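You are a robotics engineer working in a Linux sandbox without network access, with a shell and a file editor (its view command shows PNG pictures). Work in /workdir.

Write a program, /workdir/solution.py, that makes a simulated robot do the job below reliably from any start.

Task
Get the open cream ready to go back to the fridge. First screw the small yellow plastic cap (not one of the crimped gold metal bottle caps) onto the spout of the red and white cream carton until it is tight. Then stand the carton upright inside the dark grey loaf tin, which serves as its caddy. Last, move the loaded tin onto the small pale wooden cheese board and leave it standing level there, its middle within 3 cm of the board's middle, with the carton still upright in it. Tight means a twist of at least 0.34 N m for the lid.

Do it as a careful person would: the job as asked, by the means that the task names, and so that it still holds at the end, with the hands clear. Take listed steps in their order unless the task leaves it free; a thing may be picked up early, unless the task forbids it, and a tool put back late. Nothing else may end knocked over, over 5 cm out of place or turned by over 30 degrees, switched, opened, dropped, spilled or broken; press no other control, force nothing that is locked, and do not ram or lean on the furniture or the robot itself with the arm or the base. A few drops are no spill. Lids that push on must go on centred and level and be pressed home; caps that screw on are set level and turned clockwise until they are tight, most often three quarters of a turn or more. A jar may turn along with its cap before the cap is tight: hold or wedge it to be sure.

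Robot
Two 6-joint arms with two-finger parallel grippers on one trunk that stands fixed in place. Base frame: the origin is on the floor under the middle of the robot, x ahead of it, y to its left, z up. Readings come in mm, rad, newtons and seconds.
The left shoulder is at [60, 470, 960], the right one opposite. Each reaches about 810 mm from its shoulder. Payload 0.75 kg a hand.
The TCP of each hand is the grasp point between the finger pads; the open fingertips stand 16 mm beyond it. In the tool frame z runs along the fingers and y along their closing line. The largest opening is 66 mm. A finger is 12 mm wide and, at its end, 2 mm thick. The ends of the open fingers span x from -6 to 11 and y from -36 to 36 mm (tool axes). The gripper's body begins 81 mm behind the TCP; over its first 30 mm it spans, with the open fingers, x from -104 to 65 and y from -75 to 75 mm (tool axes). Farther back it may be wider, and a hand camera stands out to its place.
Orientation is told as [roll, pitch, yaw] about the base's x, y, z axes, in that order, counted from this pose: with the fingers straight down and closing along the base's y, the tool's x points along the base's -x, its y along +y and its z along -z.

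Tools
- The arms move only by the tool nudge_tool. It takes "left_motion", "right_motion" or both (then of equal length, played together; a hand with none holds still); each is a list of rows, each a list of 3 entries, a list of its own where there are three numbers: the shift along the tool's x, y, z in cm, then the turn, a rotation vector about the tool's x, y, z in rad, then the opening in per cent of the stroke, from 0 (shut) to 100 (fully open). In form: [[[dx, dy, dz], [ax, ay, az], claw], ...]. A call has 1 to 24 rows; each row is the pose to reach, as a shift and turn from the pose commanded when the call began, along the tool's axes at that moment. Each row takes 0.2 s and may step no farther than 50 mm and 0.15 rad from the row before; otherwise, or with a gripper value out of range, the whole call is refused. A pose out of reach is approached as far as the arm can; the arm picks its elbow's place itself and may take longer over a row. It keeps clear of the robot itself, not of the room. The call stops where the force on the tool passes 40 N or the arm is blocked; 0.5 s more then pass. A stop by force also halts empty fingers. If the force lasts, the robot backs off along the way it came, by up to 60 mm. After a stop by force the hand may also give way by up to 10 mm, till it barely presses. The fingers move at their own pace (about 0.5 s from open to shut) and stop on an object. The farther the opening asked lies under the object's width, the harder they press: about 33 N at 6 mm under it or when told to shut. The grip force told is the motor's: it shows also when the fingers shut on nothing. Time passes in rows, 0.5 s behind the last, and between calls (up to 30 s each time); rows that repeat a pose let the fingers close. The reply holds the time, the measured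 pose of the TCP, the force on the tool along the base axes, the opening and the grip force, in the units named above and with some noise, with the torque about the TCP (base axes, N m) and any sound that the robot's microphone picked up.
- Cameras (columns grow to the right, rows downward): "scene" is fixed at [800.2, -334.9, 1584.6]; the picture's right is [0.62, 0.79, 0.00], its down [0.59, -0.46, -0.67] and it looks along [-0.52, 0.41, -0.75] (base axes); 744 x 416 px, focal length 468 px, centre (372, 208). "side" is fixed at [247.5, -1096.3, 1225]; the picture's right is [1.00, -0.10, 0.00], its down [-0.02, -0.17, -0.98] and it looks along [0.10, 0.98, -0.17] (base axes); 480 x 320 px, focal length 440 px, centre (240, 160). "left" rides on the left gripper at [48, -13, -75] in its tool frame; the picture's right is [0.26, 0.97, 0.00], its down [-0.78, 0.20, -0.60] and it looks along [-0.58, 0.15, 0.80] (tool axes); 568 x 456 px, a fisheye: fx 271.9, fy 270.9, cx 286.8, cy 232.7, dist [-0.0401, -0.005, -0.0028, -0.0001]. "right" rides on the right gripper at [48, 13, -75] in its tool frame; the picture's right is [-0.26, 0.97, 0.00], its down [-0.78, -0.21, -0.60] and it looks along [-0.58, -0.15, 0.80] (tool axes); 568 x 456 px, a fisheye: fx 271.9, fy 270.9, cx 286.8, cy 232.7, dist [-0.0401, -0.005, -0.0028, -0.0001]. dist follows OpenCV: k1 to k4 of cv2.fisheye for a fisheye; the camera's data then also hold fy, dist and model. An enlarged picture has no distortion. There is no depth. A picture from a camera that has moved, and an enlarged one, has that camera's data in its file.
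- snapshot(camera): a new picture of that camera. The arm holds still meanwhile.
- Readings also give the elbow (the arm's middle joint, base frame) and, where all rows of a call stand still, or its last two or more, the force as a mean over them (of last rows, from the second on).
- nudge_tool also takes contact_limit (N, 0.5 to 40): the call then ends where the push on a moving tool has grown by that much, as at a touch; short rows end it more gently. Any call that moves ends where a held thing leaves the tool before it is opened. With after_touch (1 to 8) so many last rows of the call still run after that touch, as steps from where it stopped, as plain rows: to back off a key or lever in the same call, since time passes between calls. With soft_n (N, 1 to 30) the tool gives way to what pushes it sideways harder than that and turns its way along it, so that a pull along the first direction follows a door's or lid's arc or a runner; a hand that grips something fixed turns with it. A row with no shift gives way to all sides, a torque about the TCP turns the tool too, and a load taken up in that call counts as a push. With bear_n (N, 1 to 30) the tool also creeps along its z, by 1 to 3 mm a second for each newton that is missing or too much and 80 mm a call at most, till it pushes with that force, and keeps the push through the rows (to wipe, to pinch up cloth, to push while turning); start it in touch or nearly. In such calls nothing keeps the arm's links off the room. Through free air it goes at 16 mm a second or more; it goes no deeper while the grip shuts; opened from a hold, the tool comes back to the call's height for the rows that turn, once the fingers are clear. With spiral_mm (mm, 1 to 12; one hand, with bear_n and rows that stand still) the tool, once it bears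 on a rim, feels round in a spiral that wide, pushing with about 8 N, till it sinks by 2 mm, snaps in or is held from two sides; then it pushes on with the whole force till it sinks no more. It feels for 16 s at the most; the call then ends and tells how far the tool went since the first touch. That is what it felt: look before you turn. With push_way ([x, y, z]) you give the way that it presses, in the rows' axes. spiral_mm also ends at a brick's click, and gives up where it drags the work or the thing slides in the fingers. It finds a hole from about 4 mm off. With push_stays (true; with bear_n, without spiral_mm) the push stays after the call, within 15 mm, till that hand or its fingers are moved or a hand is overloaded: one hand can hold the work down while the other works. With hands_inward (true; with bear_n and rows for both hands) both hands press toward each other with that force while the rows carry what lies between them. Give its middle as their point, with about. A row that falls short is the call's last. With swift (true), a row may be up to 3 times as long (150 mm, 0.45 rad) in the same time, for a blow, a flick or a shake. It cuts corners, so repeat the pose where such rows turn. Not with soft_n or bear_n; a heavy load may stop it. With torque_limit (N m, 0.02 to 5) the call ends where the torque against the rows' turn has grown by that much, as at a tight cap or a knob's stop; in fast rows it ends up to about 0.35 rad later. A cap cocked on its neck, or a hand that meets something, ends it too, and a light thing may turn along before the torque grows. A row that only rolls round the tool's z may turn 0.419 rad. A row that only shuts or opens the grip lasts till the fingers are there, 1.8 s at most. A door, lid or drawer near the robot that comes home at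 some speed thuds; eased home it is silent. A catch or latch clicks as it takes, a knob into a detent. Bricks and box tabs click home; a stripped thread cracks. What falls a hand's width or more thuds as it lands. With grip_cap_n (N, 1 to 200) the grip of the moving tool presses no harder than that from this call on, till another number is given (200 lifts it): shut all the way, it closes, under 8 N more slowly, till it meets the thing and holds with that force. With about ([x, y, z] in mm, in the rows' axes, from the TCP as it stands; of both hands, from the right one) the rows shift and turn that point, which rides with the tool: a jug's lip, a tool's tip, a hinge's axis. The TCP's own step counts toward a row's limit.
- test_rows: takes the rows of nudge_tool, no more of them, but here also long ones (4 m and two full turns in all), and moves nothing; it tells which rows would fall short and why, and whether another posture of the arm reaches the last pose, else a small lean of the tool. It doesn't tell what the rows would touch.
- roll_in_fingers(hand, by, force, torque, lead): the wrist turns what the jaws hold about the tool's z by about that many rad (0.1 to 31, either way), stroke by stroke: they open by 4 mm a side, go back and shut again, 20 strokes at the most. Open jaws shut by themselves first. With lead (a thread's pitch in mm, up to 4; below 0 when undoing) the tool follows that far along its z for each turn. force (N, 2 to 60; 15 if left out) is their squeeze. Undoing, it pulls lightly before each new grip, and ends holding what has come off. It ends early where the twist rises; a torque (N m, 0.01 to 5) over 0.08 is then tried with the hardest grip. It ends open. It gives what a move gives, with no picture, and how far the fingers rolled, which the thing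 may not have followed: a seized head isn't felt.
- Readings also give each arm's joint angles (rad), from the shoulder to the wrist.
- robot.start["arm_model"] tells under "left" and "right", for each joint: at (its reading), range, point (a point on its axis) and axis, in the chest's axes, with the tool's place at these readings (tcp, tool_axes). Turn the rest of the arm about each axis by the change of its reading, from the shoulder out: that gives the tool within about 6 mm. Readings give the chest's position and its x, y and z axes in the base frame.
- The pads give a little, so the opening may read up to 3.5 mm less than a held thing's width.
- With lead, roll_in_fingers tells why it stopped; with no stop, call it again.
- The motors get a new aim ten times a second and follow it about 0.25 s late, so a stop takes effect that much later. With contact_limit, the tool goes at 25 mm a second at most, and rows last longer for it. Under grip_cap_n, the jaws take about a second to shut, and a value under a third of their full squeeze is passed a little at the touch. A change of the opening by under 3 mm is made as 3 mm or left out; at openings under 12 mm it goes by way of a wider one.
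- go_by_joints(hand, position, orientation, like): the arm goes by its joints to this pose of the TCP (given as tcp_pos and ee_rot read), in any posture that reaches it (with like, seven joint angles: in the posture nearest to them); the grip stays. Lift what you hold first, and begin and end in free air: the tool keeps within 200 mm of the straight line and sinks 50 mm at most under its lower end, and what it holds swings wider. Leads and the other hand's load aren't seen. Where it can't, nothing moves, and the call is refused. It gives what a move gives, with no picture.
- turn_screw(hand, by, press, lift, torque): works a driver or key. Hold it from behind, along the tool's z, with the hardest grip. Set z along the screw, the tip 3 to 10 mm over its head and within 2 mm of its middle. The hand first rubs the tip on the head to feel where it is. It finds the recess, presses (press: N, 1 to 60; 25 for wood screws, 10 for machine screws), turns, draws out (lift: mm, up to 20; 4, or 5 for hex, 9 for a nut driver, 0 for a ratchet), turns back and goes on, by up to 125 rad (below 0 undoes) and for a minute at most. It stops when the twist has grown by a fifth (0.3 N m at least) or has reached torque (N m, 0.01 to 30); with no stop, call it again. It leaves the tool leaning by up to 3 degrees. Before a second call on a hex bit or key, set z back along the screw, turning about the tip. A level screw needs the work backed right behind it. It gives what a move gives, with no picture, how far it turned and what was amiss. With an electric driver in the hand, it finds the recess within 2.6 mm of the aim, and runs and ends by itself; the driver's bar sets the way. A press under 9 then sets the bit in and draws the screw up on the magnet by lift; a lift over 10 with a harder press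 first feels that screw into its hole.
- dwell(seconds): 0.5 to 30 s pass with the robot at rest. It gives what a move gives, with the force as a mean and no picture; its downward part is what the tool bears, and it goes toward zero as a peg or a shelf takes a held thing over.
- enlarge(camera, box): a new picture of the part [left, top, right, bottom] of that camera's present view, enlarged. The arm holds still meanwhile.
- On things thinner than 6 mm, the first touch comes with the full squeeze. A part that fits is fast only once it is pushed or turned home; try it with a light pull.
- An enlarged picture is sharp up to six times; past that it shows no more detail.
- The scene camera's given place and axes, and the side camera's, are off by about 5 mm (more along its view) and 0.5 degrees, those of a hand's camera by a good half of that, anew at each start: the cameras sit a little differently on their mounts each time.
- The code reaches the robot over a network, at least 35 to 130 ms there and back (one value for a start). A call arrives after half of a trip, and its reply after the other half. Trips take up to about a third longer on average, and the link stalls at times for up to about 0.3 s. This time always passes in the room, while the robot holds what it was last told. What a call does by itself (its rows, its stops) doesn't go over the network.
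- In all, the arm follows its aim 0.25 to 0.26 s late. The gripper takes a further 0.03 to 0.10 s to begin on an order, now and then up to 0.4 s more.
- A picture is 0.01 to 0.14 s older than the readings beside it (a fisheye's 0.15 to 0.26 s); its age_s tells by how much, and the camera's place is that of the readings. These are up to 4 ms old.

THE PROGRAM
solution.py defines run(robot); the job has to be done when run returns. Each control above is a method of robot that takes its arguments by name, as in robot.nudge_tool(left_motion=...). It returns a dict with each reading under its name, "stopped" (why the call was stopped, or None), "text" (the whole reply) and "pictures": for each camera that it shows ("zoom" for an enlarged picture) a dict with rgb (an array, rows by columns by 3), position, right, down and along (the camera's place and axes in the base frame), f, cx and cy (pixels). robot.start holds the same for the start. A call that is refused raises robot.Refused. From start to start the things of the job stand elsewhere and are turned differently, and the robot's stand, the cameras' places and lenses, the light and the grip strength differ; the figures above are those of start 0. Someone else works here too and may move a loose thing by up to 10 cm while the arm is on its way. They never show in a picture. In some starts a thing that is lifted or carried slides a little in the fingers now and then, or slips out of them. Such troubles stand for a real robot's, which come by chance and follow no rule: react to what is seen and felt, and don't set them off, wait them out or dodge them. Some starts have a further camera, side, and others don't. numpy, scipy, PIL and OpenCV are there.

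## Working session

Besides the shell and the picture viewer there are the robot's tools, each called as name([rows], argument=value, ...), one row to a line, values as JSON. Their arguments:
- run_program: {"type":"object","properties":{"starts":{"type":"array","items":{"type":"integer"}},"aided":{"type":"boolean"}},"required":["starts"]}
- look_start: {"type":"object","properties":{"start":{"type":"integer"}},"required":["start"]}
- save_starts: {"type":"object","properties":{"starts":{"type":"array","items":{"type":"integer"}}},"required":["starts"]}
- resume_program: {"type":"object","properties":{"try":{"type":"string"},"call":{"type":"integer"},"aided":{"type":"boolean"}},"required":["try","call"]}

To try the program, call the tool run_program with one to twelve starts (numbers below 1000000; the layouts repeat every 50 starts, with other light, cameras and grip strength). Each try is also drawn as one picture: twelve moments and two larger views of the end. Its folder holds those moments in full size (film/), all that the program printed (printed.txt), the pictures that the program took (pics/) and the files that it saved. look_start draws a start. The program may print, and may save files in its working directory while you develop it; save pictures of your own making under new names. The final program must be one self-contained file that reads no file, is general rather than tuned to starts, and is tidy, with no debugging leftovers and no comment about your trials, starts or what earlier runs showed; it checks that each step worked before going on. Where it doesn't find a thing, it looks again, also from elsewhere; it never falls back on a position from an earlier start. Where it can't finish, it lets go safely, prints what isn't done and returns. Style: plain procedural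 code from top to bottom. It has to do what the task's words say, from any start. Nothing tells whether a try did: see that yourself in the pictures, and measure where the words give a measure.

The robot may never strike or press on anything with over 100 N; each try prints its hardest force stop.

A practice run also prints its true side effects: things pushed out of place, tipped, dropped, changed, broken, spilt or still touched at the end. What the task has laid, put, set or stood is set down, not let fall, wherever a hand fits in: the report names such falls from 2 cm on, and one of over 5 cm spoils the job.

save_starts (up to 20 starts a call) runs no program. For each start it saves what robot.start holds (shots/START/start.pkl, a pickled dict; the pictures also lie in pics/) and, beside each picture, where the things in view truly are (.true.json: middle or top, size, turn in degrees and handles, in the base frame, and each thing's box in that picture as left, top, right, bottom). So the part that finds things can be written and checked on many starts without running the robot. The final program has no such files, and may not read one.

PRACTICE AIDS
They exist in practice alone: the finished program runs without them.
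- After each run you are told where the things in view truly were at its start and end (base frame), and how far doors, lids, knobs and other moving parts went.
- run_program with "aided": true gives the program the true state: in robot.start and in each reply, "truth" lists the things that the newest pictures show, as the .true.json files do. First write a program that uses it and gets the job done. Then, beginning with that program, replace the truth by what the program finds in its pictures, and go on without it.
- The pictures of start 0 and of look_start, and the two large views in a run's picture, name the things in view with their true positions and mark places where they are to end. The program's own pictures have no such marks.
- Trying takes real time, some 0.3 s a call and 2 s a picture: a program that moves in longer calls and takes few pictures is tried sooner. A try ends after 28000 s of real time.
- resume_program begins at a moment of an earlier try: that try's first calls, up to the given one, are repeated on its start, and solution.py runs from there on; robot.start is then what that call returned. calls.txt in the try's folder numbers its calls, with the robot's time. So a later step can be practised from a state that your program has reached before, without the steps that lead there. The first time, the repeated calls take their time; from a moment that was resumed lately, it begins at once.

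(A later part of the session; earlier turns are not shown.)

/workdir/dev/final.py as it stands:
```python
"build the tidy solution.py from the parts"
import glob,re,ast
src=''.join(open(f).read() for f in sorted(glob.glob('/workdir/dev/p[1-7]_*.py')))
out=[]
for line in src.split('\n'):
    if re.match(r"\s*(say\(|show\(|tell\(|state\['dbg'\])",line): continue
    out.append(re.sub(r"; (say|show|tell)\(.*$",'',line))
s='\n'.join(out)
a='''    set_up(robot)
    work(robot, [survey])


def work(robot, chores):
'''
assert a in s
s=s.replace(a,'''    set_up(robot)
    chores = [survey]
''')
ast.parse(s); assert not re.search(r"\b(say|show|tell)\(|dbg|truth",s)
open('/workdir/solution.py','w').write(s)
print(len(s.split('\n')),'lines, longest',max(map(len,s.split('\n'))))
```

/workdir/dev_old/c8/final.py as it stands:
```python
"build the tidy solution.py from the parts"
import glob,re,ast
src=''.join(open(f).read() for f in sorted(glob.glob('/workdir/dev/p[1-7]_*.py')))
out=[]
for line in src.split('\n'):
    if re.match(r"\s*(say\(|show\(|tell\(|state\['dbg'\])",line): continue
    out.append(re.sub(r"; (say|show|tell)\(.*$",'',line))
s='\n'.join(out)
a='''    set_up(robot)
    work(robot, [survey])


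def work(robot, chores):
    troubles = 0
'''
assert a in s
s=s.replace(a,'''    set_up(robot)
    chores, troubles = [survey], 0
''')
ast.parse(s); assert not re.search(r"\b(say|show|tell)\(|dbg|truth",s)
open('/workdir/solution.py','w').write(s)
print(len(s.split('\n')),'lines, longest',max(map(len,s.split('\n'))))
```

View /workdir/runs/050_start417/film.png

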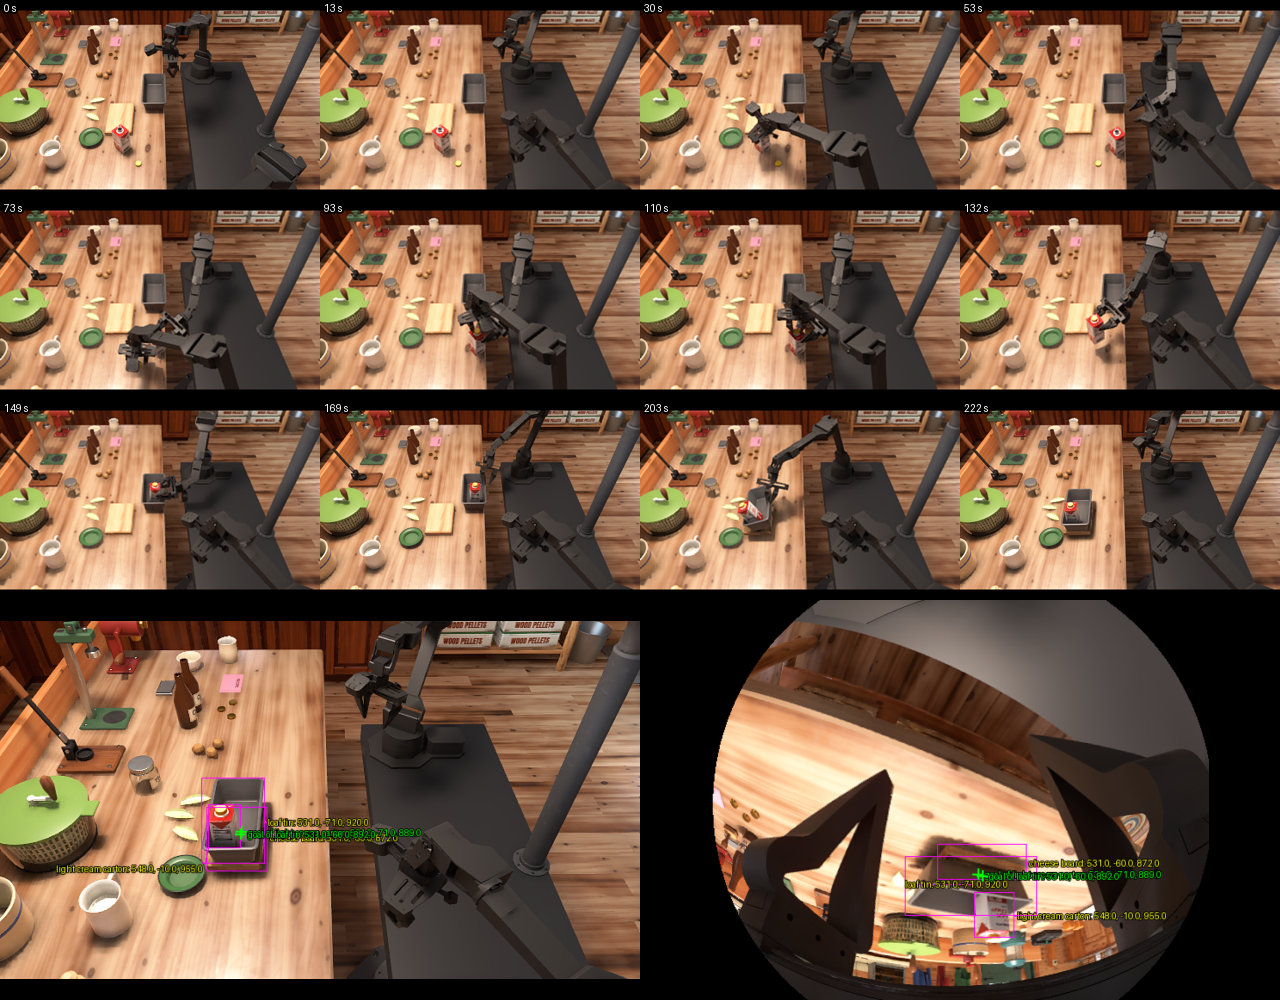

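View /workdir/runs/050_start423/film.png

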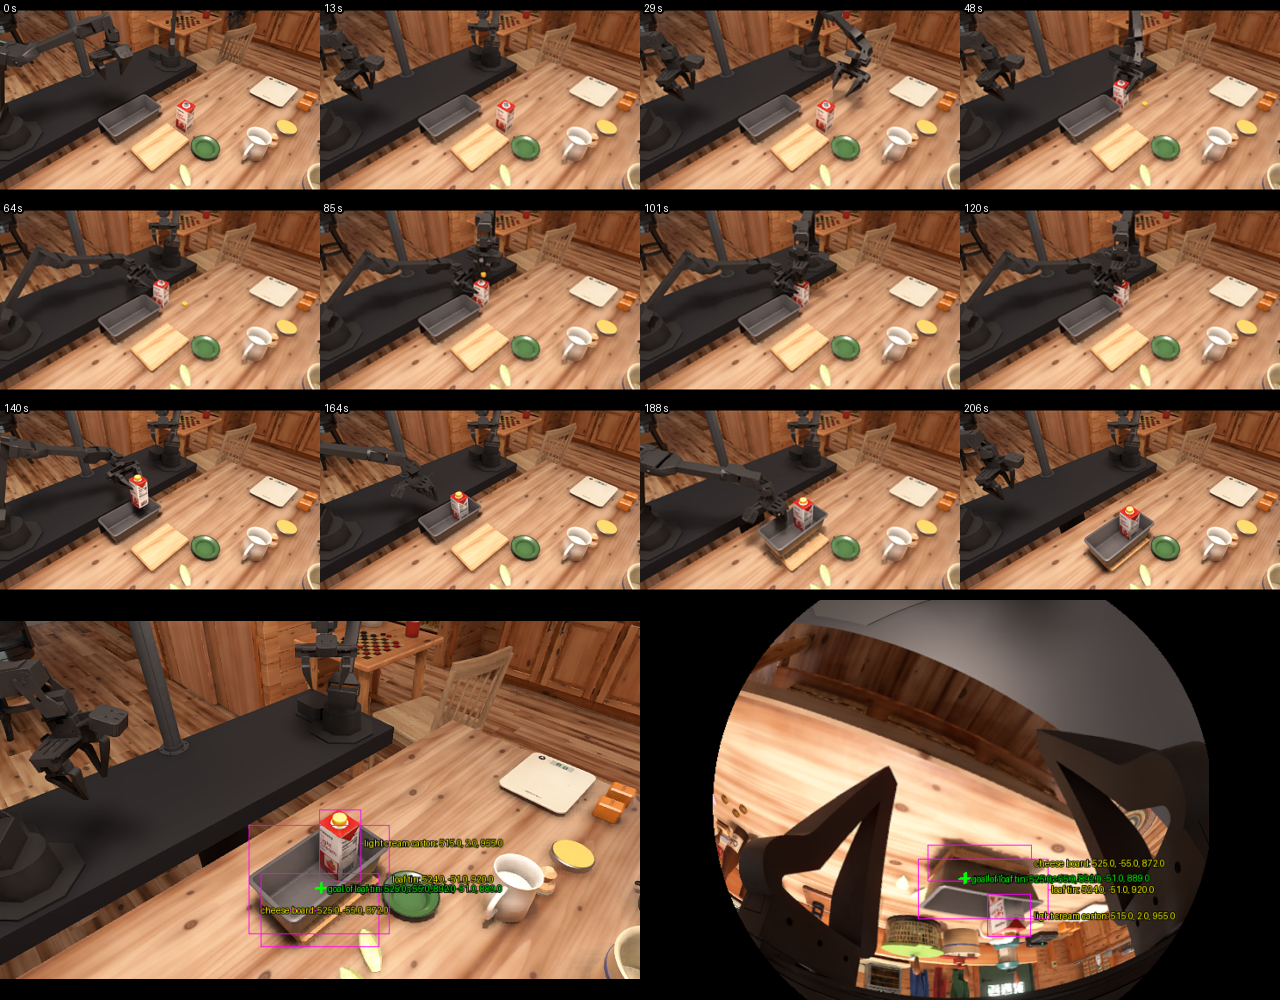

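```bash
cd /workdir && python3 dev/sum.py 050 | cut -c1-220 | head -60; cut -c1-200 runs/050_start417/trace.txt | tail -50
```

```text
050_start412 Fmax 24: #15 take carton; #31 take carton; #39 take cap; (0.0,5.3 q0.5); (-1.2,-2.5 q0.56); (-1.1,-4.1 q0.72); (0.3,-6.8 q0.61); #94 take tin
050_start413 Fmax 18: #15 take carton; #31 take carton; #39 take cap; (1.1,5.1 q0.45); (0.8,0.9 q0.59); (-0.7,-4.3 q0.43); (-1.5,-4.0 q0.47); (-0.0,-6.4 q0.59); #97 take tin
050_start414 Fmax 21: #15 take carton; #20 carton q0.39 d[9,-2,15] r[1,1,-1]; #31 take carton; #39 take cap; (0.3,5.8 q0.45); (0.4,-1.8 q0.5); (0.2,-2.7 q0.47); (-0.7,-3.2 q0.65); (0.4,-7.5 q0.51); #79 carton q0.53 d[-24
050_start415 Fmax 22: #15 take carton; #20 carton q0.42 d[3,1,11] r[-1,0,0]; #31 take carton; #39 take cap; (2.3,2.2 q0.44); (-0.4,-3.0 q0.55); (-0.7,-4.6 q0.55); (0.6,-7.4 q0.72); #93 take tin
050_start416 Fmax 20: #15 take carton; #31 take carton; #39 take cap; (1.2,4.8 q0.44); (1.1,0.5 q0.44); (-0.3,0.2 q0.46); (0.1,-4.4 q0.4); (-0.4,-4.6 q0.48); (0.6,-7.3 q0.73); #81 STOPPED stopped in row 10 (right hand): 
050_start417 Fmax 17: #15 take carton; #31 take carton; #33 carton q0.49 d[-1,-3,4] r[0,1,1]; #39 take cap; (2.0,3.9 q0.48); (0.1,-4.3 q0.5); (-0.6,-5.0 q0.6); (0.8,-7.2 q0.7); #96 take tin; #106 hangs from rim [ 426.1 -
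050_start418 Fmax 18: #15 take carton; #31 take carton; #39 take cap; (-0.4,4.7 q0.41); (0.3,0.6 q0.48); (-1.0,-3.9 q0.43); (0.7,-2.4 q0.52); (0.0,-6.5 q0.64); #99 take tin
050_start423 Fmax 23: #18 take carton; #21 carton q0.33 d[-8,2,2] r[-1,-2,1]; #23 carton q0.27 d[0,0,0] r[0,0,0]; #36 take carton; #44 take cap; (1.8,2.5 q0.6); (0.3,-2.4 q0.61); (-0.5,-4.5 q0.49); (-0.9,-6.8 q0.57); #84
050_start425 Fmax 19: #15 take carton; #31 take carton; #39 take cap; (2.2,4.3 q0.39); (-0.4,1.9 q0.49); (-1.4,1.3 q0.45); (-0.6,-3.5 q0.34); (-1.4,-3.9 q0.59); (0.4,-6.1 q0.55); #86 carton q0.59 d[-6,0,2] r[0,0,0]; #102
050_start453 Fmax 16: #15 take carton; #31 take carton; #39 take cap; (0.2,3.9 q0.37); (-0.9,-3.9 q0.44); (-0.7,-4.1 q0.49); (0.0,-6.7 q0.63); #93 take tin
050_start454 Fmax 19: #16 take cap; #30 take carton; #46 take carton; #54 take cap; (1.1,6.2 q0.38); (-0.8,-4.5 q0.44); (-0.7,-4.5 q0.65); (0.3,-6.6 q0.62); #109 take tin
050_start457 Fmax 16: #15 take carton; #31 take carton; #39 take cap; (1.0,7.0 q0.53); (-0.1,0.8 q0.53); (-1.1,-4.2 q0.53); (-1.4,-4.0 q0.61); (0.1,-6.7 q0.63); #95 take tin
[185 #102] over [ 324.7 -204.9  956.2] r p [ 324.2 -204.5  955.5] F [ 1.6 -1.4 -6. ] M [-0.23, 0.72, 0.19] o 4.30 g 32.40 q5 98.88 
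[185 #103]   seen scene+ board [524.8 -60.2] 90 q0.85
[185 #103]     candidate board [525.  -57.5] 0.89 0.85 against 0.85
[185 #103]     candidate board [525.  -42.5] 0.63 0.40 against 0.85
[185 #103]     candidate board [540. -60.] 0.56 0.86 against 0.85
[185 #103]     candidate board [525.  -72.5] 0.53 0.86 against 0.85
[185 #103]     candidate board [525.  -57.5] 0.93 0.85 against 0.85
[185 #103]     candidate board [540. -60.] 0.62 0.86 against 0.85
[185 #103]     candidate board [535. -45.] 0.43 0.36 against 0.85
[185 #103]     candidate board [492.5 -15. ] 0.39 0.17 against 0.85
[188 #104] over [ 349.2 -180.2  956.2] r p [ 346.9 -178.5  955.3] F [ 0.2  1.1 -4.9] M [-0.35, 0.61, 0.24] o 4.30 g 32.00 q5 100.46 
[188 #105]   seen scene+ board [524.8 -60.1] 90 q0.86
[188 #105]     candidate board [525.  -57.5] 0.76 0.86 against 0.86
[188 #105]     candidate board [525.  -42.5] 0.56 0.38 against 0.86
[188 #105]     candidate board [540. -60.] 0.52 0.86 against 0.86
[188 #105]     candidate board [522.5 -25. ] 0.44 0.38 against 0.86
[188 #105]     candidate board [525.  -57.5] 0.79 0.86 against 0.86
[188 #105]     candidate board [540.  -62.5] 0.56 0.86 against 0.86
[188 #105]     candidate board [537.5 -47.5] 0.47 0.40 against 0.86
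[188 #105]     candidate board [620.  -32.5] 0.38 0.12 against 0.86
[192 #106] over [ 371.9 -154.6  956.2] r p [ 371.4 -153.2  960.6] F [-5.4 -2.3 -4.7] M [-0.26, 0.35, 0.07] o 9.30 g 32.40 q5 102.17 
[192 #106] hangs from rim [ 426.1 -152.3  895.9]
[192 #107] covered board 0.40
[195 #108] over [ 371.9 -152.9  992.2] r p [ 372.6 -153.8  985. ] F [-0.3 -2.1 -9.9] M [-0.19, 0.63, 0.11] o 9.30 g 32.20 q5 108.84 
[195 #109] covered board 0.38
[197 #110] over [ 397.2 -130.4  992.2] r p [ 395.7 -128.3  992.4] F [-2.5 -1.3 -6. ] M [-0.34, 0.6, 0.15] o 9.30 g 32.10 q5 110.47 
[197 #111] covered board 0.39
[199 #112] over [ 421.3 -105.   992.2] r p [ 420.  -104.5  991. ] F [-10.7  -7.8 -11.1] M [0.12, 0.02, -0.16] o 9.30 g 31.60 q5 112.51 
[199 #113] covered board 0.44
[201 #114] over [446.4 -82.  992.2] r p [447.2 -81.8 991. ] F [-4.2 -2.1 -8.8] M [-0.02, 0.1, -0.11] o 9.30 g 31.90 q5 114.02 
[201 #115] covered board 0.39
[203 #116] over [470.7 -61.2 992.2] r p [469.4 -59.8 991.4] F [-4.2 -2.5 -7.4] M [-0.26, 0.27, 0.05] o 9.30 g 32.50 q5 115.69 
[203 #117] covered board 0.53
[206 #118] low r p [474.2 -58.9 979.1] F [ 1.   1.1 10.1] M [-0.33, 0.18, 0.2] o 9.30 g 31.50 q5 111.94 
[209 #119] down [470.7 -61.2 950.2] goal [524.8 -60.1 885. ] r p [470.1 -62.4 952.7] F [1.7 3.2 5.4] M [0.08, -0.1, -0.12] o 9.00 g 31.90 q5 111.74 
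[211 #120] let go r p [469.9 -62.4 952.8] F [-4.8 -2.8 -2.2] M [0.17, -0.32, -0.16] o 34.10 g 0.00 q5 111.65 
[222 #125] covered board 0.64
[222 #126]   seen scene tin [530.  -68.7] 91 q0.68
[222 #126]     candidate tin [590. -20.] 0.35 0.29 against 0.68
[222 #126]     candidate tin [565.  60.] 0.34 0.26 against 0.68
[222 #126]     candidate tin [590. -35.] 0.33 0.43 against 0.68
[222 #126]     candidate tin [590.  -62.5] 0.33 0.45 against 0.68
[222 #126]     candidate tin [527.5 -70. ] 0.77 0.69 against 0.68
[222 #126]     candidate tin [525.  15.] 0.59 0.52 against 0.68
[222 #126]     candidate tin [527.5 -10. ] 0.48 0.37 against 0.68
[222 #126]     candidate tin [527.5 -27.5] 0.48 0.44 against 0.68
[222 #126]     candidate carton [550. -15.] 0.75 0.59 against 0.00
[222 #126]     candidate carton [545.   5.] 0.30 0.51 against 0.00
[222 #126]   seen scene carton [548.3 -11.4] -0 q0.59
[222 #126] REAL {'snapshot': 83, 'nudge_tool': 1580, 'enlarge': 53} cpu 30.43
```

```bash
cd /workdir && mkdir -p dev_old/c10 && cp dev/p[1-7]_*.py dev_old/c10/ && python3 dev/final.py && sed -n 1,460p solution.py
```

```text
1941 lines, longest 139
from itertools import product

import cv2
import numpy as np
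from scipy.linalg import block_diag
from scipy.spatial.transform import Rotation

# Lengths are in mm and angles in rad. A pose is a pair (position, rotation matrix) in the base frame.
UP = np.array([0.0, 0.0, 1.0])
DOWN = np.diag([-1.0, 1.0, -1.0])
ORIGIN = (np.zeros(3), np.eye(3))
TABLE = 860.0
TIP = 16.0
STROKE = 66.0
SHOULDER = {"left": np.array([60.0, 470.0, 960.0]), "right": np.array([60.0, -470.0, 960.0])}
JOINT_LOW = np.array([-3.0, -1.7, 0.42, -2.9, 0.15, -2.98])
JOINT_HIGH = np.array([3.0, 1.17, 3.0, 2.9, 2.15, 2.98])
JOINT_PLAY = np.array([4, 18, 7, 5, 5, 4]) * 1e-3
JOINT_STIFFNESS = np.array([43, 265, 227, 10.4, 37, 10.4]) * 1e3
JOINT_SAG = np.array([0, 9, 0, 0, 2, 0]) * 1e-3
WRIST = np.array([0, 0, 0, 1, 1, 0])

state = {}
arms = {}
things = {}
cameras = {}


class Trouble(Exception):
    """A step did not work out."""


# ---------------------------------------------------------------- geometry

def rot_z(angle):
    c, s = np.cos(angle), np.sin(angle)
    return np.array([[c, -s, 0], [s, c, 0], [0, 0, 1.0]])


def rot_y(angle):
    c, s = np.cos(angle), np.sin(angle)
    return np.array([[c, 0, s], [0, 1.0, 0], [-s, 0, c]])


def rot_about(vector):
    return cv2.Rodrigues(np.asarray(vector, float))[0]


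def rot_vector(R):
    return Rotation.from_matrix(R).as_rotvec()


def wrap(angle, period=2 * np.pi):
    return (angle + period / 2) % period - period / 2


def flat(vector):
    return float(np.hypot(vector[0], vector[1]))


def at_height(p, z):
    return np.array([p[0], p[1], z], float)


def compose(outer, inner):
    return outer[0] + outer[1] @ inner[0], outer[1] @ inner[1]


def relative(frame, pose):
    return frame[1].T @ (pose[0] - frame[0]), frame[1].T @ pose[1]


def placed(pose, points):
    return points @ pose[1].T + pose[0]


def shifted(pose, shift):
    return pose[0] + shift, pose[1]


def yaw_of(pose):
    return np.arctan2(pose[1][1, 0], pose[1][0, 0])


def bearing(hand, p):
    return np.arctan2(p[1] - SHOULDER[hand][1], p[0] - SHOULDER[hand][0])


def pointing(heading, lean=0.0, roll=0.0):
    """Fingers down, leaning toward a heading, then rolled about their own direction."""
    return rot_z(heading) @ rot_y(-lean) @ DOWN @ rot_z(roll)


def forward(hand, q):
    waist = rot_z(q[0])
    forearm = waist @ rot_y(q[1] + q[2])
    R = forearm @ rot_z(q[3]) @ rot_y(q[4]) @ rot_z(q[5])
    return SHOULDER[hand] + waist @ rot_y(q[1]) @ [60, 0, 300] + 300 * forearm[:, 2] + 200 * R[:, 2], R


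def inverse(hand, p, R):
    wrist = p - 200 * R[:, 2] - SHOULDER[hand]
    upper, crook = np.hypot(60, 300), np.arctan2(60, 300)
    bend = np.arccos(np.clip((wrist @ wrist - upper ** 2 - 300 ** 2) / (600 * upper), -1, 1))
    waist = np.arctan2(wrist[1], wrist[0])
    lift = np.arctan2(flat(wrist), wrist[2]) - np.arctan2(300 * np.sin(bend), upper + 300 * np.cos(bend))
    W = (rot_z(waist) @ rot_y(lift + bend)).T @ R
    return np.array([waist, lift - crook, bend + crook, np.arctan2(W[1, 2], W[0, 2]),
                     np.arccos(np.clip(W[2, 2], -1, 1)), np.arctan2(W[2, 1], -W[2, 0])])


def true_pose(hand, q, offsets=None):
    """The hand's real pose at joint readings q: the joints' zero points and the arm's foot are off."""
    offsets = arms[hand]["offsets"] if offsets is None else offsets
    p, R = forward(hand, q + offsets[:6])
    return p + offsets[6:], R


def joints_for(hand, p, R):
    """The joint readings at which the hand really has this pose."""
    offsets = arms[hand]["offsets"]
    return inverse(hand, p - offsets[6:], R) - offsets[:6]


def slack(q):
    """How far the joints are from their limits and from a straight wrist."""
    return float(min(np.min(q - JOINT_LOW), np.min(JOINT_HIGH - q)))


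# ---------------------------------------------------------------- readings

def reading(hand, name):
    return np.array(state["reply"][f"{hand}_{name}"], float)


def read_pose(hand):
    return reading(hand, "tcp_pos"), Rotation.from_euler("xyz", reading(hand, "ee_rot")).as_matrix() @ DOWN


def read_joints(hand):
    return inverse(hand, *read_pose(hand))


def hand_pose(hand):
    return true_pose(hand, read_joints(hand))


def opening(hand):
    return float(reading(hand, "opening"))


# ---------------------------------------------------------------- motion

def nudge(hand, rows, **options):
    """Play rows of (shift in mm, turn) with the hand's present grip order; tell why they stopped."""
    motion = [[[float(v) / 10 for v in shift], [float(v) for v in turn], arms[hand]["claw"]] for shift, turn in rows]
    state["reply"] = state["robot"].nudge_tool(**{f"{hand}_motion": motion}, **options)
    if state["reply"]["stopped"]:
        reset_aim(hand, read_joints(hand))
    return state["reply"]["stopped"]


def resting_aim(hand, q, weight):
    """The aim that holds the joints at q against the arm's own weight and a load's, in N."""
    return q - JOINT_SAG + weight * jacobian(hand, q)[2] / JOINT_STIFFNESS


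def reset_aim(hand, aim):
    """Start afresh from an aim that is only roughly known."""
    arms[hand].update(aim=aim, doubt=(3 * JOINT_PLAY) ** 2, way=np.zeros(6))


def grip(hand, width, **options):
    arms[hand]["claw"] = float(np.clip(100 * width / STROKE, 0, 100))
    nudge(hand, [(np.zeros(3), np.zeros(3))], **options)
    return opening(hand)


def leg(hand, start, end, pace, leeway):
    """Joint readings along a straight leg, turning whichever way the wrist allows; None if there is none.

    Joints that would pass their limits by less than the leeway stay at them."""
    (p0, R0), (p1, R1) = start, end
    quat = Rotation.from_matrix(R1 @ R0.T).as_quat()
    twist = wrap(2 * np.arctan2(quat[2], quat[3]))
    swing = rot_vector(rot_z(-twist) @ R1 @ R0.T)
    q0 = joints_for(hand, p0, R0)
    for turn in (twist, twist - 2 * np.pi * np.sign(twist)):
        rows = max(np.linalg.norm(p1 - p0) / pace, np.hypot(turn, np.linalg.norm(swing)) / min(0.125, pace / 200))
        count = int(np.ceil(rows)) + 1
        speed = np.minimum(1.0, 0.5 * np.minimum(np.arange(count), np.arange(count)[::-1]) + 0.5)
        path = np.array([joints_for(hand, p0 + t * (p1 - p0), rot_z(t * turn) @ rot_about(t * swing) @ R0)
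                         for t in np.cumsum(speed) / speed.sum()])
        if slack(path) > min(0.0, slack(q0) - 0.02) - leeway and np.abs(np.diff(np.vstack([q0, path]), axis=0)).max() < 0.9:
            return list(np.clip(path, np.minimum(JOINT_LOW, q0), np.maximum(JOINT_HIGH, q0)))
    return None


def plan(hand, start, poses, pace, leeway=0.0):
    path = []
    for end in poses:
        part = leg(hand, start, end, pace, leeway)
        if part is None:
            return None
        path += part
        start = end
    return path


def play(hand, aims, **options):
    """Command the joints through these aims, in as many calls as it takes."""
    arm = arms[hand]
    steps, last = [], arm["aim"]
    for q in aims:
        for count in range(1, 30):
            part = [last + (q - last) * k / count for k in range(count + 1)]
            poses = [forward(hand, a) for a in part]
            if all(np.linalg.norm(a[0] - b[0]) < 49 and np.linalg.norm(rot_vector(a[1].T @ b[1])) < 0.147
                   for a, b in zip(poses, poses[1:])):
                break
        steps += part[1:]
        last = q
    while steps:
        p0, R0 = forward(hand, arm["aim"])
        count = 1
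        while count < min(24, len(steps)) and np.linalg.norm(rot_vector(R0.T @ forward(hand, steps[count])[1])) < 2.8:
            count += 1
        part, steps = steps[:count], steps[count:]
        poses = [forward(hand, q) for q in part]
        arm["aim"] = part[-1]
        stopped = nudge(hand, [(R0.T @ (p - p0), rot_vector(R0.T @ R)) for p, R in poses], **options)
        if stopped:
            return stopped
        p, R = read_pose(hand)
        if np.linalg.norm(p - poses[-1][0]) > 60 or np.linalg.norm(rot_vector(R.T @ poses[-1][1])) > 0.25:
            reset_aim(hand, read_joints(hand))
            return "the arm did not follow"
    return None


def move(hand, *poses, pace=35.0, width=None, weight=None, free=True, ease=True):
    """Go through real poses on straight legs, changing over to bear a new weight (N) on the way.

    Each joint's aim leads by its friction and is eased at the end. In free air, what is missed corrects later aims."""
    arm = arms[hand]
    path = plan(hand, hand_pose(hand), poses, pace) or plan(hand, hand_pose(hand), poses, pace, 0.15)
    if path is None:
        raise Trouble(f"the {hand} hand cannot reach {np.round(poses[-1][0])}")
    if width is not None:
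        arm["claw"] = float(np.clip(100 * width / STROKE, 0, 100))
    first = last = read_joints(hand)
    weights = np.linspace(arm["weight"], arm["weight"] if weight is None else weight, len(path) + 1)[1:]
    way, aims = arm["way"], []
    for q, borne in zip(path, weights):
        moving = np.abs(q - last) > 1e-3
        way, last = np.where(moving, np.sign(q - last), way), np.where(moving, q, last)
        aims.append(resting_aim(hand, q, borne) + way * JOINT_PLAY)
    arm["way"], arm["weight"] = 0 * way if ease else way, weights[-1]
    stopped = play(hand, aims + [aims[-1], aims[-1] + (arm["way"] - way) * JOINT_PLAY])
    if free and not stopped:
        noise = (0.6 * JOINT_PLAY) ** 2 * np.where(np.abs(path[-1] - first) > JOINT_PLAY, 0.2, 1.0)
        arm["doubt"] = arm["doubt"] + 0.002 ** 2
        gain = arm["doubt"] / (arm["doubt"] + noise)
        arm["aim"] = arm["aim"] + gain * (read_joints(hand) - path[-1])
        arm["doubt"] = arm["doubt"] * (1 - gain)
    return stopped


def twist(hand, angle, step=0.14, **options):
    """Roll the wrist alone; positive is clockwise for fingers that point down."""
    count = int(np.ceil(abs(angle) / step))
    return play(hand, [arms[hand]["aim"] + np.eye(6)[5] * angle * min(k + 1, count) / count for k in range(count + 2)], **options)


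def jacobian(hand, q):
    return np.column_stack([(forward(hand, q + 1e-4 * e)[0] - forward(hand, q)[0]) / 1e-4 for e in np.eye(6)])


def sink(hand, depth):
    """Lower the aim by the shoulder alone; what the hand cannot follow presses with about 1 N a millimetre."""
    arm, shoulder = arms[hand], np.eye(6)[1]
    start = arm["aim"] + (1 - arm["way"]) * JOINT_PLAY * shoulder
    arm["way"] = np.maximum(arm["way"], 2 * shoulder - 1)
    change, rows = shoulder * depth / flat(hand_pose(hand)[0] - SHOULDER[hand]), int(abs(depth) / 2) + 1
    return play(hand, [start + change * min(k + 1, rows) / rows for k in range(rows + 1)])


def wrist_aim(hand, shift):
    """The aim, without any lead for friction, at which the wrist alone shifts the TCP sideways by so much."""
    change = np.linalg.solve(jacobian(hand, read_joints(hand))[:2, 3:5], shift[:2])
    return arms[hand]["aim"] - arms[hand]["way"] * JOINT_PLAY * WRIST + np.pad(change, (3, 1))


def line_up(hand, shift):
    """Shift the TCP sideways by the wrist alone, always coming from the same side so that its friction repeats."""
    p = hand_pose(hand)[0] + shift
    for _ in range(2):
        if flat(p - hand_pose(hand)[0]) > 0.8:
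            goal = wrist_aim(hand, p - hand_pose(hand)[0])
            arms[hand]["way"] = np.where(WRIST, 1.0, arms[hand]["way"])
            play(hand, [goal + lead * JOINT_PLAY * WRIST for lead in (-2.2, -2.2, -2.2, -0.2, 0.4, 1.0, 1.0)])


def feel_about(hand, shift, size):
    """Lead the wrist through a figure of eight, this many rad wide each way, around a place so far aside."""
    middle = wrist_aim(hand, shift)
    arms[hand]["way"] = np.where(WRIST, 0.0, arms[hand]["way"])
    play(hand, [middle + size * np.pad([np.sin(t), 0.35 * np.sin(2 * t)], (3, 1)) for t in np.linspace(0, 2 * np.pi, 13)] + [middle])


# ---------------------------------------------------------------- shapes of the hand and of the things

def block(xs, ys, zs):
    """Points all over a box."""
    axes = [np.linspace(a, b, int(np.ceil((b - a) / 16)) + 1) for a, b in (xs, ys, zs)]
    points = np.stack(np.meshgrid(*axes), -1).reshape(-1, 3)
    return points[np.any((points == points.min(0)) | (points == points.max(0)), axis=1)]


HAND_BOXES = [((-22, 22), (-75, 75), (-98, -70)), ((-38, 30), (-36, 36), (-98, -85)), ((40, 62), (-25, 25), (-92, -70)),
              ((-38, 30), (-28, 28), (-220, -98))]
HAND_PARTS = [block(*box) for box in HAND_BOXES] + [block((-22, 22), (-22, 22), (-13, 13)) @ rot_y(0.44).T + [-90, 0, -118]]
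HAND_BODY = np.vstack(HAND_PARTS)
FINGER = np.array([[x, y, z] for z, left, right, thick in ((16, -3, 9, 3), (6, -6, 11, 7), (-4, -9, 13, 11), (-14, -12, 15, 15),
                                                           (-28, -18, 20, 21), (-42, -25, 28, 26), (-56, -25, 25, 26))
                   for x in (left, (left + right) / 2, right) for y in ((16 - z) * 0.08, thick)])
CARTON_HALF, CARTON_TOP, SPOUT_TOP = 27.0, 120.3, 132.2
CAP_RADIUS, CAP_HEIGHT = 13.5, 10.5
TIN_HALF, TIN_HEIGHT, TIN_FLOOR, TIN_SLOPE = np.array([125.0, 65.0]), 70.0, 4.0, 0.29
BOARD_HALF, BOARD_HEIGHT = np.array([100.0, 65.0]), 25.0
SIZE = {"cap": (CAP_RADIUS, CAP_RADIUS, CAP_HEIGHT), "carton": (28.5, 28.5, CARTON_TOP + 1),
        "fallen carton": (CARTON_TOP / 2, 28.5, 2 * CARTON_HALF), "tin": (*TIN_HALF, TIN_HEIGHT), "board": (*BOARD_HALF, BOARD_HEIGHT)}
LYING = (np.array([-CARTON_TOP / 2, 0, CARTON_HALF]), rot_y(np.pi / 2))
BOXES = {name: [((-a, a), (-b, b), (0, top))] for name, (a, b, top) in SIZE.items()}
BOXES["carton"].append(((-14, 14), (-14, 14), (0, SPOUT_TOP + 3)))
BOXES["fallen carton"].append(((0, SPOUT_TOP + 3 - CARTON_TOP / 2), (-14, 14), (13, 41)))
BOXES["hand"] = HAND_BOXES + [((-115, -65), (-22, 22), (-140, -97)), ((-25, 28), (-58, 58), (-70, -25)),
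                              ((-14, 16), (-46, 46), (-25, TIP))]


def finger_points(width):
    finger = FINGER + [0, width / 2, 0]
    return np.vstack([finger, finger * [1, -1, 1]])


def thing_points(name):
    points = np.vstack([block(*box) for box in BOXES[name]])
    if name == "cap":
        return np.vstack([circle_edge(CAP_RADIUS + 0.5, z, ANY)[:, :3] for z in (0, CAP_HEIGHT)])
    if name == "tin":
        points[:, :2] *= 1 - TIN_SLOPE * (TIN_HEIGHT - points[:, 2:]) / TIN_HALF
    return points


# ---------------------------------------------------------------- outlines of things
# An outline has one row per point: position, direction of the edge, outward direction, and the kind of edge.

ANY, RED_ENDS, RED_BEGINS, BRIGHTENS, DARKENS, YELLOW_ENDS, GREY_ENDS = range(7)


def circle_edge(radius, z, kind, count=32):
    angle = (np.arange(count) + 0.5) * 2 * np.pi / count
    out = np.column_stack([np.cos(angle), np.sin(angle), 0 * angle])
    return np.column_stack([out * radius + z * UP, np.cross(UP, out), out, np.full(count, kind)])


def straight_edge(a, b, out, kind, count):
    a, b = np.array(a, float), np.array(b, float)
    rest = np.concatenate([(b - a) / np.linalg.norm(b - a), out, [kind]])
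    return np.hstack([a + (b - a) * (np.arange(count)[:, None] + 0.5) / count, np.tile(rest, (count, 1))])


def box_edge(a, b, z, kind, along, across, corner):
    ends = [straight_edge([s * a, corner - b, z], [s * a, b - corner, z], [s, 0, 0], kind, across) for s in (1, -1)]
    sides = [straight_edge([corner - a, s * b, z], [a - corner, s * b, z], [0, s, 0], kind, along) for s in (1, -1)]
    return np.vstack(ends + sides)


def facing(edge, eye, upward=0.0):
    toward = eye - edge[:, :3]
    toward /= np.linalg.norm(toward, axis=1)[:, None]
    return np.sum(toward * edge[:, 6:9], axis=1) + upward * toward[:, 2]


def cap_outline(eye):
    top, foot = circle_edge(12.8, 9.9, YELLOW_ENDS), circle_edge(CAP_RADIUS, 0.8, YELLOW_ENDS)
    return np.vstack([top[facing(top, eye) < 0], foot[facing(foot, eye) > 0]])


def cap_side_outline(eye):
    """The cap as seen from close by and nearly level with it."""
    top, foot = circle_edge(12.6, CAP_HEIGHT - 0.2, YELLOW_ENDS), circle_edge(CAP_RADIUS, 0.3, YELLOW_ENDS, 64)
    parts = [top[facing(top, eye) < 0], foot[facing(foot, eye) > 0]]
    for side in (1, -1):
        out = rot_z(np.arctan2(eye[1], eye[0]) + side * np.arccos(CAP_RADIUS / flat(eye)))[:, 0]
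        parts.append(straight_edge(13.2 * out + 2 * UP, 13.2 * out + 8.5 * UP, out, YELLOW_ENDS, 8))
    return np.vstack(parts)


def carton_body(eye):
    top = box_edge(27.6, 27.6, CARTON_TOP, RED_ENDS, 12, 12, 2)
    foot = box_edge(CARTON_HALF, CARTON_HALF, 0, ANY, 8, 8, 2)
    parts = [top, foot[facing(foot, eye) > 0.1]]
    for sx in (1, -1):
        for sy in (1, -1):
            if max(sx * eye[0], sy * eye[1]) > CARTON_HALF + 12:
                x, y = sx * CARTON_HALF, sy * CARTON_HALF
                parts.append(straight_edge([x, y, 4], [x, y, 110], [0.7 * sx, 0.7 * sy, 0], ANY, 14))
    return np.vstack(parts)


def flange_edge(eye, radius, z):
    """The part of the spout's flange that a cylinder of this radius and top leaves in view."""
    flange = circle_edge(16.45, 121.9, RED_BEGINS)
    sight = flange[:, :3] + (eye - flange[:, :3]) * (z - 121.9) / (eye[2] - 121.9)
    return flange[(np.hypot(sight[:, 0], sight[:, 1]) > radius + 1.5) & (facing(flange, eye) > -0.6) | (facing(flange, eye) > 0)]


def open_carton_outline(eye):
    return np.vstack([carton_body(eye), flange_edge(eye, 11.0, SPOUT_TOP),
                      circle_edge(11.0, SPOUT_TOP, DARKENS, 24), circle_edge(9.2, SPOUT_TOP, BRIGHTENS, 24)])


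def carton_outline(eye):
    """What shows of the carton with or without its cap."""
    return np.vstack([carton_body(eye), flange_edge(eye, CAP_RADIUS, SPOUT_TOP + 1.2)])


def closed_carton_outline(eye):
    top = circle_edge(12.8, SPOUT_TOP + 1.2, YELLOW_ENDS)
    return np.vstack([carton_outline(eye), top[facing(top, eye) < 0]])


def fallen_carton_outline(eye):
    top, foot = (box_edge(CARTON_TOP / 2, CARTON_HALF, z, ANY, 24, 12, 2) for z in (2 * CARTON_HALF, 0))
    return np.vstack([top, foot[facing(foot, eye) > 0.2]])


def tin_outline(eye):
    outer = box_edge(*TIN_HALF, 68.7, ANY, 24, 12, 14)
    outer[:, 9] = np.where(facing(outer, eye, -0.35) < 0, GREY_ENDS, ANY)
    return np.vstack([outer, box_edge(117, 57, TIN_HEIGHT, ANY, 24, 12, 10)])


def board_outline(eye):
    upper, lower = box_edge(*BOARD_HALF, 20, ANY, 18, 12, 6), box_edge(*BOARD_HALF, 5, ANY, 18, 12, 6)
    return np.vstack([box_edge(95, 60, BOARD_HEIGHT, DARKENS, 18, 12, 4),
                      upper[facing(upper, eye, 1.0) > 0.3], lower[facing(lower, eye) > 0.2]])


def finger_outline(eye):
    parts = []
    for s in (1, -1):
        parts += [straight_edge([0, s * 32.65, TIP], [7, s * 32.65, TIP], [0, -0.3 * s, 1], BRIGHTENS, 6),
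                  straight_edge([-1.6, s * 32.75, 14], [-19.9, s * 37.6, -38], [-1, -0.3 * s, 0], BRIGHTENS, 24),
                  straight_edge([8.85, s * 36.1, 13], [16, s * 50.85, -22], [0.5, s, 0], BRIGHTENS, 14)]
    return np.vstack(parts)


# ---------------------------------------------------------------- cameras
```

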